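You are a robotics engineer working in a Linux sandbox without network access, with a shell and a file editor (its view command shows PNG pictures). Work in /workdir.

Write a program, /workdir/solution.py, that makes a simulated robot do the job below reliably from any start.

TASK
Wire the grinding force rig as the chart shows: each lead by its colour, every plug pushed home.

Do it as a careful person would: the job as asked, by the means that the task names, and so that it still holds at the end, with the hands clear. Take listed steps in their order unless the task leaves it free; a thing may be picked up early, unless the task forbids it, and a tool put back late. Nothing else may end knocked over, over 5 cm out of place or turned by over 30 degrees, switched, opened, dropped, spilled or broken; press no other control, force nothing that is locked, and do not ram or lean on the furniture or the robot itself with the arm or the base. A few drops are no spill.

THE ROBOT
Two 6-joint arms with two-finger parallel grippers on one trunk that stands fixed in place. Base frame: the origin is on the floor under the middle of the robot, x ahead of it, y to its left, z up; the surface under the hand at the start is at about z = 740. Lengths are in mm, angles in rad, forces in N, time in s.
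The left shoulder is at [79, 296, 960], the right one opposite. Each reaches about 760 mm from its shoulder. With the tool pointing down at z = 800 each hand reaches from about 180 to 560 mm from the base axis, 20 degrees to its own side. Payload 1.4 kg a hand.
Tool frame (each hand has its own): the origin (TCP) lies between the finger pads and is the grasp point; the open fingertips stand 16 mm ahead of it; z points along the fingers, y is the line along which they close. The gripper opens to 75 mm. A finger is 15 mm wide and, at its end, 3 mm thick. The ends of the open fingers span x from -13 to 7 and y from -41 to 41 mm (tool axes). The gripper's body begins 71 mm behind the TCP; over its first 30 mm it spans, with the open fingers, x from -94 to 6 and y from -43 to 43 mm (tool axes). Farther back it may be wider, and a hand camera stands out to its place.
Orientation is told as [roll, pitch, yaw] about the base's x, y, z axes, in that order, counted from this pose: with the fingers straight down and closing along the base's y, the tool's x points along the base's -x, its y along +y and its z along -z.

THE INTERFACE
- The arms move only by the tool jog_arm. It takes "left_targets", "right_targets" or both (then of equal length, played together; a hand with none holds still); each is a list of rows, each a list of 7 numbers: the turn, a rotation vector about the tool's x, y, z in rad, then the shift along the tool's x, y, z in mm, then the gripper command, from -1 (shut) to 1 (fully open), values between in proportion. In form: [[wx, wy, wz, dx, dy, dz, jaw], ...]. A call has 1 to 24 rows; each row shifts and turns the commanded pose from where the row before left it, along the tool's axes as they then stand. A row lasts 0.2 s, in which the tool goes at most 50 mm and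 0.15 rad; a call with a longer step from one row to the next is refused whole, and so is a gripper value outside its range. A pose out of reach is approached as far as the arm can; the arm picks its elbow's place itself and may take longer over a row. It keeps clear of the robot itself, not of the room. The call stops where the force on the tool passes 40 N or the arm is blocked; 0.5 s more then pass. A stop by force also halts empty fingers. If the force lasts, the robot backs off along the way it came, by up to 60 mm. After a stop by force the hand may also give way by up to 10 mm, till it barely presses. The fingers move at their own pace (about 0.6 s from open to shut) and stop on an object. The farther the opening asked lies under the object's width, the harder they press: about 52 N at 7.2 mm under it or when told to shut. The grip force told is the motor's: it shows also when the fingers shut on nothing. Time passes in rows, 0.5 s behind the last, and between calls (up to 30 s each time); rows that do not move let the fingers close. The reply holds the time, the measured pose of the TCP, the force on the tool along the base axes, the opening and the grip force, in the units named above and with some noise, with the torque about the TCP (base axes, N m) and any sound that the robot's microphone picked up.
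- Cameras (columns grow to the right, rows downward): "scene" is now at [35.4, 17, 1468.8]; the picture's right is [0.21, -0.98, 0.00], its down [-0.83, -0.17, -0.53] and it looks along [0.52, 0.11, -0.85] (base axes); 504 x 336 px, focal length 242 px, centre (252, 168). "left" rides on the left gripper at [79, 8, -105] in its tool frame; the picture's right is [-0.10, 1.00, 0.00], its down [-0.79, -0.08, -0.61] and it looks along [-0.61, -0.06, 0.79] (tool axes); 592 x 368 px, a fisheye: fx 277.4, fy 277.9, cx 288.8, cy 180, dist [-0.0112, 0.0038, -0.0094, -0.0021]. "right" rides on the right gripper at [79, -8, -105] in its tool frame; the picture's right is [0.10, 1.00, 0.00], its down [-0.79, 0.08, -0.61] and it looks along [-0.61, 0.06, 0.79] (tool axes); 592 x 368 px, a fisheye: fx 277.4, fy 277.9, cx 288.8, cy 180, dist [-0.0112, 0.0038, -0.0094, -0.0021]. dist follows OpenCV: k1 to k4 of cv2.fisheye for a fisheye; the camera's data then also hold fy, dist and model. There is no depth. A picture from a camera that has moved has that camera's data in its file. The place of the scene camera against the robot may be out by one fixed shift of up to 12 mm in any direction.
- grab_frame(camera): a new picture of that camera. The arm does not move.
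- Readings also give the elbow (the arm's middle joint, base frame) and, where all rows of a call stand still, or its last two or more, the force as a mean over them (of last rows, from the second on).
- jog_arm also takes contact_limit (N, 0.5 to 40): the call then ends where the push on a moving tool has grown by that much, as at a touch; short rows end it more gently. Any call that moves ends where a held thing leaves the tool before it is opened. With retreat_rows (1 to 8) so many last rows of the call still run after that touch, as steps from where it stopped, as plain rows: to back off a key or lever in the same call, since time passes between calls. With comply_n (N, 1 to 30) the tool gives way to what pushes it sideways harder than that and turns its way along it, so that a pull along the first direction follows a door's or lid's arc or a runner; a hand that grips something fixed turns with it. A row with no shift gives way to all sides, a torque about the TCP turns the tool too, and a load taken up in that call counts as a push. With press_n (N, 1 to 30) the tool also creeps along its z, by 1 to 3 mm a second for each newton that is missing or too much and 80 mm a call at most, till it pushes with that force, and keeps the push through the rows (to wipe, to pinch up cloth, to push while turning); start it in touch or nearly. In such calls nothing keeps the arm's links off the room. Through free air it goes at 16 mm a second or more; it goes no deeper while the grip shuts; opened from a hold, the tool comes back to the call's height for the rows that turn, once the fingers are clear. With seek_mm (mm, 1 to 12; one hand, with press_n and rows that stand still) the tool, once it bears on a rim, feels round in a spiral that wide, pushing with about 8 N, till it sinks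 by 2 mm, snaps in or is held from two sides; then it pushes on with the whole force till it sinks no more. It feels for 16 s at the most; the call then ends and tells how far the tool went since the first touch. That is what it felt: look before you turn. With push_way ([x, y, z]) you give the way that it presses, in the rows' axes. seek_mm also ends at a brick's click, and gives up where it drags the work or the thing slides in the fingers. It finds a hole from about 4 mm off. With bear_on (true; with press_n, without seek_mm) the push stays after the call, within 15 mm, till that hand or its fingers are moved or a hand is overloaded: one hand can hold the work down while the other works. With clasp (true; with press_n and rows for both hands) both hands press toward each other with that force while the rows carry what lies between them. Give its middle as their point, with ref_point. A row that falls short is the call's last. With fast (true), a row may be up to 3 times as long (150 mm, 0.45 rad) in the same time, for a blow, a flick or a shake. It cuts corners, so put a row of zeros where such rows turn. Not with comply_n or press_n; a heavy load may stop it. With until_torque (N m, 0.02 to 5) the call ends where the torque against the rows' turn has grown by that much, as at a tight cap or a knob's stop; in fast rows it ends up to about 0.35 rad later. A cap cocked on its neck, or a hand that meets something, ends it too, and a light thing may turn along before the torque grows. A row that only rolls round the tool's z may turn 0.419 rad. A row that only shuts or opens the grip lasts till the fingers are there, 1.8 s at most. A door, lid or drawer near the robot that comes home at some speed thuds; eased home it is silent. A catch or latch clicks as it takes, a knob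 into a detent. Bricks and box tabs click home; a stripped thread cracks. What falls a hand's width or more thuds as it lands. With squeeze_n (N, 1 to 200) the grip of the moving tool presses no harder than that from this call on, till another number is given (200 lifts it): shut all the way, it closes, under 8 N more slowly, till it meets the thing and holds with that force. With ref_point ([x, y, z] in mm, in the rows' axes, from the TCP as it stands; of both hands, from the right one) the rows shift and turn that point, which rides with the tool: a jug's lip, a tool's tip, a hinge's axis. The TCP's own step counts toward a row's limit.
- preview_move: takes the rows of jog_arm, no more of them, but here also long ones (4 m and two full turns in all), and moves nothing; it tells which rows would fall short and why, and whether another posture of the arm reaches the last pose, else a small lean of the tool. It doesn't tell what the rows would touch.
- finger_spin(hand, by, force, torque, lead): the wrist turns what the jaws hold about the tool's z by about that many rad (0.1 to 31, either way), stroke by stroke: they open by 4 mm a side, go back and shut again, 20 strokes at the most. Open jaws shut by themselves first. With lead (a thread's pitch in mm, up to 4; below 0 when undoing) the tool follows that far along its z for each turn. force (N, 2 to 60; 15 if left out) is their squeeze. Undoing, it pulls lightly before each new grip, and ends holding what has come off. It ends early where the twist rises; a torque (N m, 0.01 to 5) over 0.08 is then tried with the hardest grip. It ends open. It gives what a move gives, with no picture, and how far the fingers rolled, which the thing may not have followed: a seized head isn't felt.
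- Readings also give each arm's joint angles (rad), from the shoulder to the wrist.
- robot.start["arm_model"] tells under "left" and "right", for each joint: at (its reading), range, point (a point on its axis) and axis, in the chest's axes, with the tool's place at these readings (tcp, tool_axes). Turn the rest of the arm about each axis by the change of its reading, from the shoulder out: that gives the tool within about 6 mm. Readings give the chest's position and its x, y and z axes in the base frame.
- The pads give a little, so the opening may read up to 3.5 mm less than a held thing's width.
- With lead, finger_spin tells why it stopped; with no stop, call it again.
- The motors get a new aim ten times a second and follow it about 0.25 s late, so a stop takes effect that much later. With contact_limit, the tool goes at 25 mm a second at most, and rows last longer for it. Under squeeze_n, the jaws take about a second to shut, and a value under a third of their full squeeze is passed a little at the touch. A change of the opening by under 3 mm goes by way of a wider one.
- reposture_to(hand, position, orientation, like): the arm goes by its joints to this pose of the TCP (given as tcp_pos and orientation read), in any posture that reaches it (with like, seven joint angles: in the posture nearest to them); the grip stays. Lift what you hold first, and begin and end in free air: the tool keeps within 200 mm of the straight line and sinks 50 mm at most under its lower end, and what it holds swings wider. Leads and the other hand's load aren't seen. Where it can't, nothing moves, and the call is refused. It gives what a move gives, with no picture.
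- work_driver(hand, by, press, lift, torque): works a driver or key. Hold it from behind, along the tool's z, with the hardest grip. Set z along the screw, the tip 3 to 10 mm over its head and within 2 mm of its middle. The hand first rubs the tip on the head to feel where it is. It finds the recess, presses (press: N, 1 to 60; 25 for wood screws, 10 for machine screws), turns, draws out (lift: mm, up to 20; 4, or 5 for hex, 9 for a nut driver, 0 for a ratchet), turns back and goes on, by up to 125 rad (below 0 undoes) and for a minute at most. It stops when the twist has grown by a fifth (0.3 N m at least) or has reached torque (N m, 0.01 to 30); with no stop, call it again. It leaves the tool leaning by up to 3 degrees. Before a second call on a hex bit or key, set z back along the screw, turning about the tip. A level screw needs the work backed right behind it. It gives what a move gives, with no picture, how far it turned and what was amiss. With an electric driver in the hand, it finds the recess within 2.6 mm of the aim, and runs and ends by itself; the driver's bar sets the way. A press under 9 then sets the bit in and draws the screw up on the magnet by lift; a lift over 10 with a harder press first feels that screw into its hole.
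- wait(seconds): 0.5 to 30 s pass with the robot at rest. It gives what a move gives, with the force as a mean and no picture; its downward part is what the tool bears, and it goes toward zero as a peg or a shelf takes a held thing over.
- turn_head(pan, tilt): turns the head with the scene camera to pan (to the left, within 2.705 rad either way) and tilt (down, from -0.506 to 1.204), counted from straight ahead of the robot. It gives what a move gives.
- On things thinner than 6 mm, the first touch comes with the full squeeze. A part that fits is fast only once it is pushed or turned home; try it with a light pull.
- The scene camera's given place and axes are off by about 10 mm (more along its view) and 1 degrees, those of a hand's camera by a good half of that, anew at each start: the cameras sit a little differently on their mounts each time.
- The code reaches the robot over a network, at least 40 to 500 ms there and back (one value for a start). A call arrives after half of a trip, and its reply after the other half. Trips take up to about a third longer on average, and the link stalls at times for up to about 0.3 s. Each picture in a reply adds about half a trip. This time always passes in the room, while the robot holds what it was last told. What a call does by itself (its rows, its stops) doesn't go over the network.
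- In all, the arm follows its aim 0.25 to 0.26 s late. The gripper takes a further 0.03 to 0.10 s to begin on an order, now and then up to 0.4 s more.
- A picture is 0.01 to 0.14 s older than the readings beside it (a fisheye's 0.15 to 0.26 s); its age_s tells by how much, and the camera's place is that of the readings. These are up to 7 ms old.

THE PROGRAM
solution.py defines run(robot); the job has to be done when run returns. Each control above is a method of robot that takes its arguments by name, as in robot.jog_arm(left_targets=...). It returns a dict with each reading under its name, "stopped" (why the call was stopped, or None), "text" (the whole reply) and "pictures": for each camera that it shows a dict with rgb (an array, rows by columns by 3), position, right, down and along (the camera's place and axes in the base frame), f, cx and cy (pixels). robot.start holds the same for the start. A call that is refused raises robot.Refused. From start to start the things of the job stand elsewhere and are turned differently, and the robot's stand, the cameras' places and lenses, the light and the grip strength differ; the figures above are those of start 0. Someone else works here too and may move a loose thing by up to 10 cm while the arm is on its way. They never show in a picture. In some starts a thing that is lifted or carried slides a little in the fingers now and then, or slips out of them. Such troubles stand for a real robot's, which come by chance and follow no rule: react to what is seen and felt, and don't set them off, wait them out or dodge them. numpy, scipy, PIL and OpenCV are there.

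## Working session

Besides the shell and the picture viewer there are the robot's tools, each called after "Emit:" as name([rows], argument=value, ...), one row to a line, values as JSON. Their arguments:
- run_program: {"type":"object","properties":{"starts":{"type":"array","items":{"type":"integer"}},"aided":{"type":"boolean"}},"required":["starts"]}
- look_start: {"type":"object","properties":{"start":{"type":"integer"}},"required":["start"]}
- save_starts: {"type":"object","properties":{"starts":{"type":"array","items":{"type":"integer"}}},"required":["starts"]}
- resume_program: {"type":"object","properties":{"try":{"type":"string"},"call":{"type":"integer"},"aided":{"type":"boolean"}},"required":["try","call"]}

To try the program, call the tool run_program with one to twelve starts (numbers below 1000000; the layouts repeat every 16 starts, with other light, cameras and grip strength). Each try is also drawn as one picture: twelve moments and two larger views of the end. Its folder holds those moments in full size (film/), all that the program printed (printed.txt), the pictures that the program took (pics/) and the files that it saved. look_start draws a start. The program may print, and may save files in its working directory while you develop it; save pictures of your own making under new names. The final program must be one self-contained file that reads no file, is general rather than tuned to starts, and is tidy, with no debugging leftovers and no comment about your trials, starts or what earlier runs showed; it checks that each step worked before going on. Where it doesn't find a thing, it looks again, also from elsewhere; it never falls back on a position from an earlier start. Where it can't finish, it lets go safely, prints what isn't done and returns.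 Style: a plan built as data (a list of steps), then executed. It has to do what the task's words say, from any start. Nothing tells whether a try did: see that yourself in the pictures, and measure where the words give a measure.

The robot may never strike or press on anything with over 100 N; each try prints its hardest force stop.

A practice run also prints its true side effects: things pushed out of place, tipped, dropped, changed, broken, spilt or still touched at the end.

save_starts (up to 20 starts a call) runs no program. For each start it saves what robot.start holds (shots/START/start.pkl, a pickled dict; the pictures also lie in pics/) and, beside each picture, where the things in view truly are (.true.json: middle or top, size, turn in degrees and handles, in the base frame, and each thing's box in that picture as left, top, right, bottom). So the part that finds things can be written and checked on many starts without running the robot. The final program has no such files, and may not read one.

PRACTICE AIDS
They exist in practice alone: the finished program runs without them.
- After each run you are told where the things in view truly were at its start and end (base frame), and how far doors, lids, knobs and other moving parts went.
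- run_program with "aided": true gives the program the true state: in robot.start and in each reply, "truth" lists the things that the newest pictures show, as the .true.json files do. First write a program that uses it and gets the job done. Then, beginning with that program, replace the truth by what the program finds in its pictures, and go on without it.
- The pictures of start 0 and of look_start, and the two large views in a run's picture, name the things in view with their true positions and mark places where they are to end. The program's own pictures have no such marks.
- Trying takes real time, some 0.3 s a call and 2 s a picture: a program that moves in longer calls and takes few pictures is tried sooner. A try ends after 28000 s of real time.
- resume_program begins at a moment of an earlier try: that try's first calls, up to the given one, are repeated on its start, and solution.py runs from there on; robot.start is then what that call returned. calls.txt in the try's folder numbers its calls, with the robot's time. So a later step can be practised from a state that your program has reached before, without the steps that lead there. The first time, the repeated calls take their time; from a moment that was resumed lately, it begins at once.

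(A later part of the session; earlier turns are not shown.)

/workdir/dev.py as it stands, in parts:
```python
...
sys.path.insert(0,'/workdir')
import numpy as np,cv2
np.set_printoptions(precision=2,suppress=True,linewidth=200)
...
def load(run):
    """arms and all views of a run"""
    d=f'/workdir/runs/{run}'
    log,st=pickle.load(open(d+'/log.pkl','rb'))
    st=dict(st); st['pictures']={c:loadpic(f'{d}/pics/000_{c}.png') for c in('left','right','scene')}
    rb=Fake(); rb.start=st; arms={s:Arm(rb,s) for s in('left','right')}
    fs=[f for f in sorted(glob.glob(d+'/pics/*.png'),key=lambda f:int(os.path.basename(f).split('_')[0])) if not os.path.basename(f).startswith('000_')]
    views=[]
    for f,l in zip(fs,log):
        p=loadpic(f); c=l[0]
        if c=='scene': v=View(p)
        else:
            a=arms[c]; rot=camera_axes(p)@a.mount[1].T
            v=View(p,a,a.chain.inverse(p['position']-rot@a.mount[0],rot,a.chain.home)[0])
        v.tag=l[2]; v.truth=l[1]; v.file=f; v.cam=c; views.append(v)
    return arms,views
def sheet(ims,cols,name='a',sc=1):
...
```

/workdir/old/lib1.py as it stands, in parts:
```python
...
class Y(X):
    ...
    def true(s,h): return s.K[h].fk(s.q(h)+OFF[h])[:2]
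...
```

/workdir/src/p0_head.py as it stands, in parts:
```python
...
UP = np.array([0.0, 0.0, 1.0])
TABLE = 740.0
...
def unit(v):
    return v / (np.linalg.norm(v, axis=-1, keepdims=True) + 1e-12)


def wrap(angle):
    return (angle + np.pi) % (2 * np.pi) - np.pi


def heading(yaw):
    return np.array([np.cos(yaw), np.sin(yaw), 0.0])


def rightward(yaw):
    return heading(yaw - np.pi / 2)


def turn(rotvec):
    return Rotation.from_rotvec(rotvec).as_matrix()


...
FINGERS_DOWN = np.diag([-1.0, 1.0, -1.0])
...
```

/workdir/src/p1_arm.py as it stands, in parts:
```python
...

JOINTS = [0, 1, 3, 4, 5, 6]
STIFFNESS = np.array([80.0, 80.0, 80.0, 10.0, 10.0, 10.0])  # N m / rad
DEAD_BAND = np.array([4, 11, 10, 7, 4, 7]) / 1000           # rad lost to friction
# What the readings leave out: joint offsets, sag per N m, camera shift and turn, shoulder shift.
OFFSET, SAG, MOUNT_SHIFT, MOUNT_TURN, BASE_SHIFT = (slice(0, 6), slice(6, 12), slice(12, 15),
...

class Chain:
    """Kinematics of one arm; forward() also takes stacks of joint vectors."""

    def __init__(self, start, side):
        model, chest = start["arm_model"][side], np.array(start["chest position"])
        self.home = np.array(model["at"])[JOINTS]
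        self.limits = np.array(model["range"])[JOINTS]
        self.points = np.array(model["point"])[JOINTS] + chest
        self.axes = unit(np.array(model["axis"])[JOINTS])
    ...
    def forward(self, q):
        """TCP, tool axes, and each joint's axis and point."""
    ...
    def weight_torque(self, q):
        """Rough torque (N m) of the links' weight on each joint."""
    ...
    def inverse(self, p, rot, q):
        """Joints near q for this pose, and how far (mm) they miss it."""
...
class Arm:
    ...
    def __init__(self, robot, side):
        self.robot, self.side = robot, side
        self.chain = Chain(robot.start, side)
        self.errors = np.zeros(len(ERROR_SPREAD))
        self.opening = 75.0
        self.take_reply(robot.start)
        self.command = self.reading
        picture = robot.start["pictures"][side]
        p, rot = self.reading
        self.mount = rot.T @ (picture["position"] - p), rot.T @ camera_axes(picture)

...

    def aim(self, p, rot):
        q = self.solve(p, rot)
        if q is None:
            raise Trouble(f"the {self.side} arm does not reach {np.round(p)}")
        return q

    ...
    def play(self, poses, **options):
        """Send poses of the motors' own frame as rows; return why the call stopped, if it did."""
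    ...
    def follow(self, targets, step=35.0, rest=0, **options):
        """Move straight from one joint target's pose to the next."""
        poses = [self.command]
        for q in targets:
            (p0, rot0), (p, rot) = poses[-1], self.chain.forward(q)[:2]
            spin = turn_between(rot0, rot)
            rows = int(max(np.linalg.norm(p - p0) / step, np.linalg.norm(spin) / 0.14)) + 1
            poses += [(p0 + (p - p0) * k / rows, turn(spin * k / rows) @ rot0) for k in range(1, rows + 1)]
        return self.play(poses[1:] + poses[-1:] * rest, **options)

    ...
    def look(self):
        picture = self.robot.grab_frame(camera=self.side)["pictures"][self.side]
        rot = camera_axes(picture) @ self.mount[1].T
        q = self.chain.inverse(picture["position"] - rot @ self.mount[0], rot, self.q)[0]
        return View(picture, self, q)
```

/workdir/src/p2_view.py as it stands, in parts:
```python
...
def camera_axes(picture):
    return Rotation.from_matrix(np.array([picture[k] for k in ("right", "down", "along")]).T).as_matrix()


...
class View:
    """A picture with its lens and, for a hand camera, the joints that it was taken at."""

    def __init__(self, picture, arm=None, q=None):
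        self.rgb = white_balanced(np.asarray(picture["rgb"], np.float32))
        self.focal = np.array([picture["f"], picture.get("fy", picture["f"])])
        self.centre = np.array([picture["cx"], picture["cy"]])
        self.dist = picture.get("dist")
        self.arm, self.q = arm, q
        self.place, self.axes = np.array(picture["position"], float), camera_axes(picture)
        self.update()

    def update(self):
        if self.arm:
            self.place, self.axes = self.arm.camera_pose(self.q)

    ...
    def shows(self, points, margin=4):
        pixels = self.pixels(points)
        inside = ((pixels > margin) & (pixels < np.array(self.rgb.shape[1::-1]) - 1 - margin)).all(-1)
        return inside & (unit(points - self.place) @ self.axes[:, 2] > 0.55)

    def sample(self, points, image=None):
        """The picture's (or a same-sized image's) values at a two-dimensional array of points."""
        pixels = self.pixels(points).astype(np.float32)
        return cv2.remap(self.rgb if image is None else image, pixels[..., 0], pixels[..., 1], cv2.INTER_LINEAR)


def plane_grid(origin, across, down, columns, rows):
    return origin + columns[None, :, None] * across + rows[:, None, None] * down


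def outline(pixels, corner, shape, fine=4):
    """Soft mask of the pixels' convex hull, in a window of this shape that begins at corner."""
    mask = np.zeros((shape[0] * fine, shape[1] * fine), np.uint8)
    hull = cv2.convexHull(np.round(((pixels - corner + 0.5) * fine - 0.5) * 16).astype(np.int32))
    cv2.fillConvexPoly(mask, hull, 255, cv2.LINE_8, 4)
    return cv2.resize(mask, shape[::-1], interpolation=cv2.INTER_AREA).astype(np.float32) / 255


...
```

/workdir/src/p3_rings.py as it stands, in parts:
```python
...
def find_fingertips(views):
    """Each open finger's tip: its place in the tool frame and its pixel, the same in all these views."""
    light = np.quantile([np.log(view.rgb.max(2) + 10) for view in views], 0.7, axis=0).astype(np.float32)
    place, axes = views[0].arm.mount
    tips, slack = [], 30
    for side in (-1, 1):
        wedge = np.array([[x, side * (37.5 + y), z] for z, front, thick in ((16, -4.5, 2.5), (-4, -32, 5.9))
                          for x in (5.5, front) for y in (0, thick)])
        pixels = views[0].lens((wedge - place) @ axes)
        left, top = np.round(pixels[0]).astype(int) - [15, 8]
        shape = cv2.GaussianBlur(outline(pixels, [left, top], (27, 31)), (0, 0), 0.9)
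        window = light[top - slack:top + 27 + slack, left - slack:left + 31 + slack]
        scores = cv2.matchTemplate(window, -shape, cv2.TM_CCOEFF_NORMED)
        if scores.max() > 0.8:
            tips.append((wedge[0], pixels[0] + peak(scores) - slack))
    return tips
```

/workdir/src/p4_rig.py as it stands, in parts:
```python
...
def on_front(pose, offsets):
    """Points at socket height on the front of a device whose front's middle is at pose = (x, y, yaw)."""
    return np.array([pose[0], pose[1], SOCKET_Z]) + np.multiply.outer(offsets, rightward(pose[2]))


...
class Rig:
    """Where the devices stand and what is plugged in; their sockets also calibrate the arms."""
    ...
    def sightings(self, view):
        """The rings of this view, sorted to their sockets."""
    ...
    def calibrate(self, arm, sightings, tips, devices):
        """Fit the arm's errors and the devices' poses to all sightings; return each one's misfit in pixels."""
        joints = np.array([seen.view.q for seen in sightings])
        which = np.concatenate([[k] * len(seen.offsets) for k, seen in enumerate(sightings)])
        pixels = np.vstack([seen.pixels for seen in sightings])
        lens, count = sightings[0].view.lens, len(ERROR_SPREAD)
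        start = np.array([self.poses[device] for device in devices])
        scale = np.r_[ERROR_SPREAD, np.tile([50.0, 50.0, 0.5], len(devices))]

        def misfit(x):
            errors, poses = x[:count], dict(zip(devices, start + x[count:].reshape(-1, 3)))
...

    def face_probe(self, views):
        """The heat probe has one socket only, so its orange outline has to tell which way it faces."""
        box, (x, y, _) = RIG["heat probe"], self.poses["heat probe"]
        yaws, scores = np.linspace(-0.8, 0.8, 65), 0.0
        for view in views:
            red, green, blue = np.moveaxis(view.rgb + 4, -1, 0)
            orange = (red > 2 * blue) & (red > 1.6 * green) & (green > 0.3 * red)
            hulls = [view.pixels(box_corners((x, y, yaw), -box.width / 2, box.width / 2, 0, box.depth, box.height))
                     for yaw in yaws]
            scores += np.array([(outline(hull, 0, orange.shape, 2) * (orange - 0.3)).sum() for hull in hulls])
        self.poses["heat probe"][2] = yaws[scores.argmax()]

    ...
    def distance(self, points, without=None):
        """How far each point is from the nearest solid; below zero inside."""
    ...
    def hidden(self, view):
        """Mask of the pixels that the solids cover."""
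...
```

```bash
cd /workdir; python3 - <<'E'
s=open('src/p1_arm.py').read()
a=s.index("# What the readings leave out");b=s.index("class Chain")
s=s[:a]+'''# What the readings leave out, with usual values and their spread: each joint's offset, sag (rad / N m)
# and backlash; the camera's shift and turn on its mount; the arm's height.
OFFSET, SAG, BACKLASH = slice(0, 6), slice(6, 12), slice(12, 18)
MOUNT_SHIFT, MOUNT_TURN, HEIGHT = slice(18, 21), slice(21, 24), 24
ERROR_USUAL = np.r_[np.zeros(6), 0.05 / STIFFNESS, np.array([1.5, 0.4, 0.4, 1.2, 1.2, 1.3]) / 1000, np.zeros(6), 4.8]
ERROR_SPREAD = np.r_[np.repeat([0.01, 0.05], 3), 0.015 / STIFFNESS, np.full(6, 0.0006), np.repeat([6, 0.012], 3), 1.5]


'''+s[b:]
a=s.index("        self.errors = np.zeros");b=s.index("    def aim(self")
s=s[:a]+'''        self.sign = 1 if side == "left" else -1
        # Joint offsets turn the hand, but hardly shift it in the middle of its workspace.
        self.middle = np.array([420.0, self.sign * 280, 820])
        self.middle_q = self.chain.inverse(self.middle, FINGERS_DOWN, self.chain.home)[0]
        self.errors = ERROR_USUAL.copy()
        self.opening = 75.0
        self.q, self.slack = self.chain.home, np.zeros(6)
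        self.take_reply(robot.start)
        self.command = self.reading
        picture = robot.start["pictures"][side]
        p, rot = self.reading
        self.mount = rot.T @ (picture["position"] - p), rot.T @ camera_axes(picture)

    def take_reply(self, reply):
        self.reply = reply
        rot = Rotation.from_euler("xyz", reply[self.side + "_orientation"]).as_matrix() @ FINGERS_DOWN
        self.reading = np.array(reply[self.side + "_tcp_pos"]), rot
        self.pass_through(self.chain.inverse(*self.reading, np.array(reply[self.side + "_joint angles"])[JOINTS])[0])
        self.width = reply[self.side + "_width"]

    def pass_through(self, q):
        """Note that the motors have turned to q, and which way their backlash is taken up (-1 to 1)."""
        self.slack = np.clip(self.slack + (q - self.q) / 0.0015, -1, 1)
        self.q = q

    def bend(self, q, slack, errors):
        return errors[OFFSET] + errors[SAG] * self.chain.weight_torque(q) - errors[BACKLASH] * slack

    def shift(self, errors):
        return self.middle - self.chain.forward(self.middle_q + errors[OFFSET])[0] + errors[HEIGHT] * UP

    def tool_pose(self, q, slack, errors):
        p, rot = self.chain.forward(q + self.bend(q, slack, errors))[:2]
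        return p + self.shift(errors), rot

    def camera_mount(self, errors):
        return self.mount[0] + errors[MOUNT_SHIFT], self.mount[1] @ turn(errors[MOUNT_TURN])

    def camera_pose(self, q, slack, errors):
        p, rot = self.tool_pose(q, slack, errors)
        place, axes = self.camera_mount(errors)
        return p + rot @ place, rot @ axes

    @property
    def pose(self):
        return self.tool_pose(self.q, self.slack, self.errors)

    def where(self, point):
        p, rot = self.pose
        return p + rot @ point

    def solve(self, p, rot, slack=0.0):
        """Joint readings at which the tool truly has this pose, or None if out of reach."""
        bent, miss = self.chain.inverse(p - self.shift(self.errors), rot, self.chain.home)
        q = bent
        for _ in range(3):
            q = bent - self.bend(q, slack, self.errors)
        low, high = self.chain.limits.T
        return q if miss < 0.5 and (q > low + 0.06).all() and (q < high - 0.06).all() else None

'''+s[b:]
s=s.replace('''    def aim(self, p, rot):
        q = self.solve(p, rot)''','''    def aim(self, p, rot, slack=0.0):
        q = self.solve(p, rot, slack)''')
s=s.replace('''        return self.play(poses[1:] + poses[-1:] * rest, **options)''','''        for q in targets[:-1]:
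            self.pass_through(q)
        return self.play(poses[1:] + poses[-1:] * rest, **options)''')
s=s.replace("return View(picture, self, q)","return View(picture, self, q, self.slack)")
open('src/p1_arm.py','w').write(s)
s=open('src/p2_view.py').read()
s=s.replace("arm=None, q=None):","arm=None, q=None, slack=None):").replace("self.arm, self.q = arm, q","self.arm, self.q, self.slack = arm, q, slack")
s=s.replace("self.arm.camera_pose(self.q)","self.arm.camera_pose(self.q, self.slack, self.arm.errors)")
s=s.replace('''        self.update()

    def update''','''        self.opening = arm.width if arm else None
        self.update()

    def update''')
open('src/p2_view.py','w').write(s)
s=open('src/p4_rig.py').read()
a=s.index("        joints = np.array([seen");b=s.index("    def face_probe")
s=s[:a]+'''        joints, slack = np.array([[seen.view.q, seen.view.slack] for seen in sightings]).transpose(1, 0, 2)
        which = np.concatenate([[k] * len(seen.offsets) for k, seen in enumerate(sightings)])
        pixels = np.vstack([seen.pixels for seen in sightings])
        lens, count = sightings[0].view.lens, len(ERROR_USUAL)
        start = np.array([self.poses[device] for device in devices])

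        def unpack(x):
            poses = start + x[count:].reshape(-1, 3) * [50, 50, 0.5]
            return ERROR_USUAL + x[:count] * ERROR_SPREAD, dict(zip(devices, poses))

        def misfit(errors, poses):
            places, axes = arm.camera_pose(joints, slack, errors)
            points = np.vstack([on_front(poses[seen.device], seen.offsets) for seen in sightings])
            return lens(np.einsum("ni,nij->nj", points - places[which], axes[which])) - pixels

        def residuals(x, outlier):
            errors, poses = unpack(x)
            rings = misfit(errors, poses).ravel()
            place, axes = arm.camera_mount(errors)
            fingers = [lens((point - place) @ axes) - pixel for point, pixel in tips]
            return np.r_[rings / 0.3 / (1 + (rings / outlier) ** 2) ** 0.33, np.ravel(fingers) / 0.3, x]

        x = np.r_[(arm.errors - ERROR_USUAL) / ERROR_SPREAD, np.zeros(start.size)]
        for outlier in (5.0, 0.8):
            x = least_squares(residuals, x, args=(outlier,), max_nfev=25, ftol=1e-4).x
        arm.errors, poses = unpack(x)
        self.poses.update(poses)
        for seen in sightings:
            seen.view.update()
        off = np.linalg.norm(misfit(arm.errors, poses), axis=1)
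        return np.array([np.median(off[which == k]) for k in range(len(sightings))])

'''+s[b:]
open('src/p4_rig.py','w').write(s)
s=open('dev.py').read()
s=s.replace("v=View(p,a,a.chain.inverse(p['position']-rot@a.mount[0],rot,a.chain.home)[0])","a.pass_through(a.chain.inverse(p['position']-rot@a.mount[0],rot,a.chain.home)[0]); v=View(p,a,a.q,a.slack)")
s=s.replace("import numpy as np,cv2","os.environ['OMP_NUM_THREADS']='1';os.environ['OPENBLAS_NUM_THREADS']='1'\nimport numpy as np,cv2")
s+='''
def recal(run):
    """arms calibrated offline from the survey views of a run"""
    arms,V=load(run); ex=[e for e in pickle.load(open(f'/workdir/runs/{run}/extra.pkl','rb')) if e[0] in arms]; rig=Rig(); rig.poses={k:v.copy() for k,v in ex[-1][2].items()}
    for side,_,P in ex:
        a=arms[side]; vs=[v for v in V if v.cam==side and 'look_from' in v.tag]
        for _ in range(2):
            S=[x for v in vs for x in rig.sightings(v) if x.device in rig.poses]
            m=rig.calibrate(a,S,find_fingertips(vs),sorted({x.device for x in S}))
    for v in V: v.update()
    return arms,V,rig
def truth(s):
    T={}
    for f in glob.glob(f'/workdir/shots/{s%16}/pics/*.true.json'):
        for t in json.load(open(f))['things']: T[(t['name'],tuple(t['centre']))]=t
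    return list(T.values())
'''
open('dev.py','w').write(s)
E
cat > src/p5_leads.py <<'E'

# ---------------------------------------------------------------- finding leads

COLOURS = ("red", "green", "blue", "white", "yellow")
BARREL_RADIUS, BARREL_HALF, PIN_TIP = 7.0, 15.0, 25.0  # a plug, from its barrel's middle
LYING_Z = TABLE + BARREL_RADIUS

Plug = namedtuple("Plug", "centre yaw score")


def colour_share(rgb, colour):
    """From 0 to 1: how much of each pixel has this strong colour, whatever the light on it."""
    red, green, blue = np.moveaxis(rgb, -1, 0)
    excess, full = {
        "red": (red - np.maximum(1.5 * green - 0.5 * blue, blue), 0.62),
        "green": (green - np.maximum(red, blue), 0.42),
        "blue": (blue - np.maximum(red, green), 0.42),
        "yellow": (np.minimum(red, 1.3 * green) - blue - np.maximum(green - red, 0), 0.62),
    }[colour]
    return np.clip(excess / (rgb.max(-1) + 12) / full, 0, 1)


def cylinder(centre, axis, radius, start, end):
    """Points on both rims of a cylinder."""
    side = unit(np.cross(axis, UP + [0.01, 0, 0]))
    angles = np.linspace(0, 2 * np.pi, 20, endpoint=False)[:, None]
    rim = centre + radius * (np.cos(angles) * side + np.sin(angles) * np.cross(side, axis))
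    return np.vstack([rim + start * axis, rim + end * axis])


class Bench:
    """A hand camera's picture laid flat on the bench, as a map of each lead's colour."""

    def __init__(self, view, rig, middle, reach, step=1.0):
        self.view, self.step = view, step
        self.corner = np.array([middle[0] - reach, middle[1] - reach, LYING_Z])
        steps = np.arange(0, 2 * reach, step)
        points = plane_grid(self.corner, heading(0), heading(np.pi / 2), steps, steps)
        covered = cv2.dilate(np.maximum(rig.hidden(view), self.fingers()), np.ones((7, 7)))
        self.seen = view.shows(points) & (view.sample(points, covered) < 0.5) & (rig.distance(points) > 0)
        self.rgb = view.sample(points)
        self.maps = {colour: colour_share(self.rgb, colour) * self.seen for colour in COLOURS if colour != "white"}
        self.maps["white"] = self.white_share()

    def fingers(self):
        view = self.view
        mask = np.zeros(view.rgb.shape[:2], np.float32)
        place, axes = view.arm.camera_mount(view.arm.errors)
        for side in (-1, 1):
            for parts in (FINGER[:2], FINGER[1:]):
                points = np.array([[x, side * (view.opening / 2 + y), z] for z, front, thick in parts
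                                   for x in (5.5, front) for y in (0, thick)])
                cv2.fillConvexPoly(mask, cv2.convexHull(np.round(view.lens((points - place) @ axes)).astype(np.int32)), 1.0)
        return mask

    def white_share(self):
        """White is what is narrow and much lighter than the bench round it."""
        grey = self.rgb.min(-1) + 6
        if not self.seen.any():
            return grey * 0
        usual = np.median(grey[self.seen])
        size = int(22 / self.step) | 1
        bench = cv2.resize(np.where(self.seen, grey, usual), None, fx=0.5, fy=0.5, interpolation=cv2.INTER_AREA)
        bench = cv2.medianBlur(bench.clip(0, 255).astype(np.uint8), size)
        bench = np.maximum(cv2.resize(bench, grey.shape[::-1]), 0.4 * usual)
        return (np.clip((grey / bench - 1.12) / 0.45, 0, 1) * self.seen).astype(np.float32)

    def cells(self, points):
        return (points[..., :2] - self.corner[:2]) / self.step

    def at(self, image, points):
        """Values of a map at a two-dimensional array of points."""
        cells = self.cells(points).astype(np.float32)
        return cv2.remap(image.astype(np.float32), cells[..., 0], cells[..., 1], cv2.INTER_LINEAR)

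    def silhouette(self, centre, yaw):
        """Outlines, in cells, of the barrel and the boot of a plug that lies there."""
        place = self.view.place
        for shape in ((BARREL_RADIUS, -BARREL_HALF, BARREL_HALF), (3.5, -25, -BARREL_HALF)):
            rays = cylinder(centre, heading(yaw), *shape) - place
            yield self.cells(place + rays * (LYING_Z - place[2]) / rays[:, 2:])

    def fit_plug(self, colour, centre, yaw):
        """The plug whose outline fits best near this guess; its score tells how well."""
        half = int(56 / self.step)
        corner = np.round(self.cells(centre)).astype(int) - half
        shape = (2 * half + 1,) * 2
        gain = self.maps[colour] - 0.5 * self.seen
        gain = cv2.getRectSubPix(gain.astype(np.float32), shape, tuple(map(float, corner + half)))

        def mask(x):
            barrel, boot = self.silhouette(centre + [x[0], x[1], 0], yaw + x[2] / 20)
            return np.maximum(outline(barrel, corner, shape), outline(boot, corner, shape))

        x = minimize(lambda x: -(mask(x) * gain).sum(), np.zeros(3), method="Nelder-Mead",
                     options={"initial_simplex": np.vstack([np.zeros(3), 3 * np.eye(3)]), "xatol": 0.1, "fatol": 1e9}).x
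        inside = mask(x)
        rim = cv2.dilate(inside, np.ones((int(6 / self.step) * 2 + 1,) * 2)) - inside
        score = (inside * gain).sum() / inside.sum() - (rim * gain).sum() / rim.sum()
        return Plug(centre + [x[0], x[1], 0], wrap(yaw + x[2] / 20), score)

    def plugs(self, colour):
        """The loose plugs of a colour, the clearest first."""
        share = self.maps[colour].astype(np.float32)
        thick = cv2.GaussianBlur(share, (0, 0), 5.5 / self.step)
        spots = np.argwhere((thick > 0.42) & (thick == cv2.dilate(thick, np.ones((int(25 / self.step),) * 2))))
        yaws = np.linspace(-np.pi, np.pi, 36, endpoint=False)
        along, across = np.array([heading(y) for y in yaws]), np.array([rightward(y) for y in yaws])

        def mean(centre, forward, sideways):
            spokes = [along * f + across * s for f in forward for s in sideways]
            return self.at(share, centre + np.stack(spokes, 1)).mean(1)

        found = []
        for row, column in sorted(spots, key=lambda spot: -thick[tuple(spot)])[:6]:
            centre = self.corner + np.array([column, row, 0]) * self.step
            fits = (mean(centre, (-12, -6, 6, 12), (-3, 3)) + mean(centre, (-25, -30, -35, -40), (-1, 1))
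                    - mean(centre, (32, 37, 42), (-1, 1)) - mean(centre, (-8, 0, 8), (-12, 12)))
            plug = self.fit_plug(colour, centre, yaws[fits.argmax()])
            if plug.score > 0.4 and all(np.linalg.norm(plug.centre - other.centre) > 14 for other in found):
                found.append(plug)
        return sorted(found, key=lambda plug: -plug.score)

E
python3 - <<'E'
s=open('/workdir/src/p1_arm.py').read()
s=s.replace('''JOINTS = [0''','''# Sections of a finger along the tool's z: (z, x of its front edge, thickness); its rear edge is at x = 5.5.
FINGER = ((16, -4.5, 2.5), (-4, -32, 5.9), (-45, -62, 32))
JOINTS = [0''')
open('/workdir/src/p1_arm.py','w').write(s)
s=open('/workdir/src/p3_rings.py').read()
s=s.replace("in ((16, -4.5, 2.5), (-4, -32, 5.9))","in FINGER[:2]")
open('/workdir/src/p3_rings.py','w').write(s)
E
cat > t_p.py <<'E'
from dev import *
ims=[];E=[];t0=0
for run in ['020_start8']+[f'021_start{s}' for s in(0,4,6,10,12,15)]:
    arms,V,rig=recal(run);s=int(run.split('start')[1]);T=truth(s);got=set()
    for v in V:
        if v.cam=='scene' or 'look_from' in v.tag: continue
        t=time.time();b=Bench(v,rig,v.place+[230,0,0],270,1.5);im=np.clip(b.rgb*(.5+.5*b.seen[...,None])*1.3,0,255).astype(np.uint8)
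        for c in COLOURS:
            for p in b.plugs(c):
                tp=[t_ for t_ in T if t_['name']==c+' plug'];k=np.argmin([np.linalg.norm(t_['centre'][:2]-p.centre[:2]) for t_ in tp]);e=p.centre[:2]-tp[k]['centre'][:2]
                ye=np.degrees(wrap(p.yaw-np.radians(tp[k]['yaw']+(90 if tp[k]['centre'][1]>tp[1-k]['centre'][1] else -90))))
                ok=np.linalg.norm(e)<12 and abs(ye)<15
                if ok: E.append(np.r_[e,ye,p.score]);got.add((c,k))
                else: print(run,c,'BAD',p,e,ye)
                cv2.arrowedLine(im,tuple(b.cells(p.centre).astype(int)),tuple(b.cells(p.centre+30*heading(p.yaw)).astype(int)),(255,0,255) if ok else (0,255,255),1)
        t0=time.time()-t
        if s in(0,4,6): ims.append(np.ascontiguousarray(im.transpose(1,0,2)[::-1,::-1][60:]))
    print(run,len(got),t0,np.degrees(rig.poses['heat probe'][2])-90)
E=np.array(E);print(len(E),E.mean(0),E.std(0),abs(E).max(0),np.sort(E[:,3])[:10])
sheet(ims,6,sc=.88)
E
python3 t_p.py
```

```text
020_start8 red BAD Plug(centre=array([419.24,  29.16, 747.  ]), yaw=np.float64(1.6139864538928128), score=np.float32(0.5403439)) [ 2.24 19.16] -175.52538800065577
020_start8 10 0.17253327369689941 -85.70281653651882
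021_start0 white BAD Plug(centre=array([ 160.3 , -153.05,  747.  ]), yaw=np.float64(1.592324623801698), score=np.float32(0.6570579)) [-293.7    69.95] 176.23348055859384
021_start0 white BAD Plug(centre=array([ 159.54, -196.31,  747.  ]), yaw=np.float64(-1.5676971985938672), score=np.float32(0.64947295)) [-294.46   26.69] -4.822433033911056
021_start0 red BAD Plug(centre=array([456.35, 562.91, 747.  ]), yaw=np.float64(1.6305348939795428), score=np.float32(0.51245546)) [-2.65 16.91] 3.422767773838944
021_start0 green BAD Plug(centre=array([337.29, -36.7 , 747.  ]), yaw=np.float64(-1.6084096622264887), score=np.float32(0.5819447)) [ -7.71 -20.7 ] -8.155085373640096
021_start0 green BAD Plug(centre=array([339.49,  -4.32, 747.  ]), yaw=np.float64(1.6808219317069746), score=np.float32(0.5959004)) [-5.51 11.68] -179.69599720016404
021_start0 10 0.161590576171875 -105.75633936609763
021_start4 white BAD Plug(centre=array([ 164.49, -238.3 ,  747.  ]), yaw=np.float64(-1.572974632747659), score=np.float32(0.43956155)) [-193.51   28.7 ] -3.12480773758153
021_start4 yellow BAD Plug(centre=array([ 396.51, -239.45,  747.  ]), yaw=np.float64(-1.6976532076437922), score=np.float32(0.5336007)) [  2.51 -40.45] -11.268363874835662
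021_start4 red BAD Plug(centre=array([555.63, 555.81, 747.  ]), yaw=np.float64(1.6420386861484575), score=np.float32(0.45200747)) [-9.37 19.81] 15.081886513513409
021_start4 blue BAD Plug(centre=array([385.78, 553.09, 747.  ]), yaw=np.float64(1.6018666280742417), score=np.float32(0.5457981)) [-6.22 15.09] 12.780197131506403
021_start4 white BAD Plug(centre=array([345.09,   9.43, 747.  ]), yaw=np.float64(1.6284514908760581), score=np.float32(0.6703141)) [  2.09 -12.57] 0.3033975689847993
021_start4 white BAD Plug(centre=array([341.46,  47.1 , 747.  ]), yaw=np.float64(1.6035906224875713), score=np.float32(0.6233617)) [-1.54 25.1 ] -1.1210252647056975
021_start4 10 0.1329796314239502 -75.67605512172942
021_start6 red BAD Plug(centre=array([433.47, 358.19, 747.  ]), yaw=np.float64(1.6642673166501254), score=np.float32(0.4723546)) [-3.53 27.19] 7.355493225614749
021_start6 green BAD Plug(centre=array([360.06, 221.72, 747.  ]), yaw=np.float64(1.3703683918365295), score=np.float32(0.74756557)) [ 0.06 -0.28] -29.483674769637005
021_start6 white BAD Plug(centre=array([ 182.37, -183.82,  747.  ]), yaw=np.float64(-3.1274612985657875), score=np.float32(0.71638715)) [-235.63   23.18] 90.80966700167652
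021_start6 green BAD Plug(centre=array([359.61, 221.72, 747.  ]), yaw=np.float64(1.3715965821547949), score=np.float32(0.709958)) [-0.39 -0.28] -29.41330464796157
021_start6 green BAD Plug(centre=array([362.77, 214.67, 747.  ]), yaw=np.float64(1.3415812457365703), score=np.float32(0.5414336)) [ 2.77 -7.33] -31.13305674539115
021_start6 blue BAD Plug(centre=array([343.86,  40.44, 747.  ]), yaw=np.float64(1.7043022317745011), score=np.float32(0.40399414)) [-1.14 26.44] 170.64932489540593
021_start6 9 0.2113666534423828 -87.13521102434588
021_start10 white BAD Plug(centre=array([ 163.45, -153.61,  747.  ]), yaw=np.float64(-1.5698683025803193), score=np.float32(0.5696603)) [-186.55 -146.61] 178.05317187078123
021_start10 white BAD Plug(centre=array([ 164.96, -131.06,  747.  ]), yaw=np.float64(1.5700954863248482), score=np.float32(0.5043611)) [-185.04 -124.06] -2.040155201045739
021_start10 white BAD Plug(centre=array([ 206.75, -150.16,  747.  ]), yaw=np.float64(0.14515355679804465), score=np.float32(0.41320884)) [-143.25 -143.16] -83.68331381415956
021_start10 white BAD Plug(centre=array([350.54, -28.9 , 747.  ]), yaw=np.float64(-1.5652175762836595), score=np.float32(0.4794348)) [  0.54 -21.9 ] 178.31963885925035
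021_start10 red BAD Plug(centre=array([446.49, 424.89, 747.  ]), yaw=np.float64(-1.5210563503124708), score=np.float32(0.5086328)) [-1.51 -7.11] -171.15010927447702
021_start10 red BAD Plug(centre=array([457.62,  54.23, 747.  ]), yaw=np.float64(1.6595865386512436), score=np.float32(0.47301996)) [ 0.62 33.23] -174.91269559855888
021_start10 white BAD Plug(centre=array([249.14, -32.44, 747.  ]), yaw=np.float64(1.5105277153310137), score=np.float32(0.6299049)) [-100.86  -25.44] -5.45313707399426
021_start10 10 0.1348257064819336 -88.56760551217295
021_start12 red BAD Plug(centre=array([499.67, 419.55, 747.  ]), yaw=np.float64(-1.4922076110214255), score=np.float32(0.40716925)) [-1.33 -7.45] -170.4971982688269
021_start12 8 0.17445921897888184 -111.48591731740586
021_start15 10 0.13604474067687988 -82.8380275608647
160 [-1.32 -0.28  0.35  0.69] [2.32 2.84 2.01 0.09] [ 8.19 10.83  9.08  0.83] [0.4  0.41 0.41 0.42 0.45 0.46 0.47 0.49 0.5  0.5 ]/workdir/src/p5_leads.py:99: RuntimeWarning: invalid value encountered in scalar divide
  score = (inside * gain).sum() / inside.sum() - (rim * gain).sum() / rim.sum()
```

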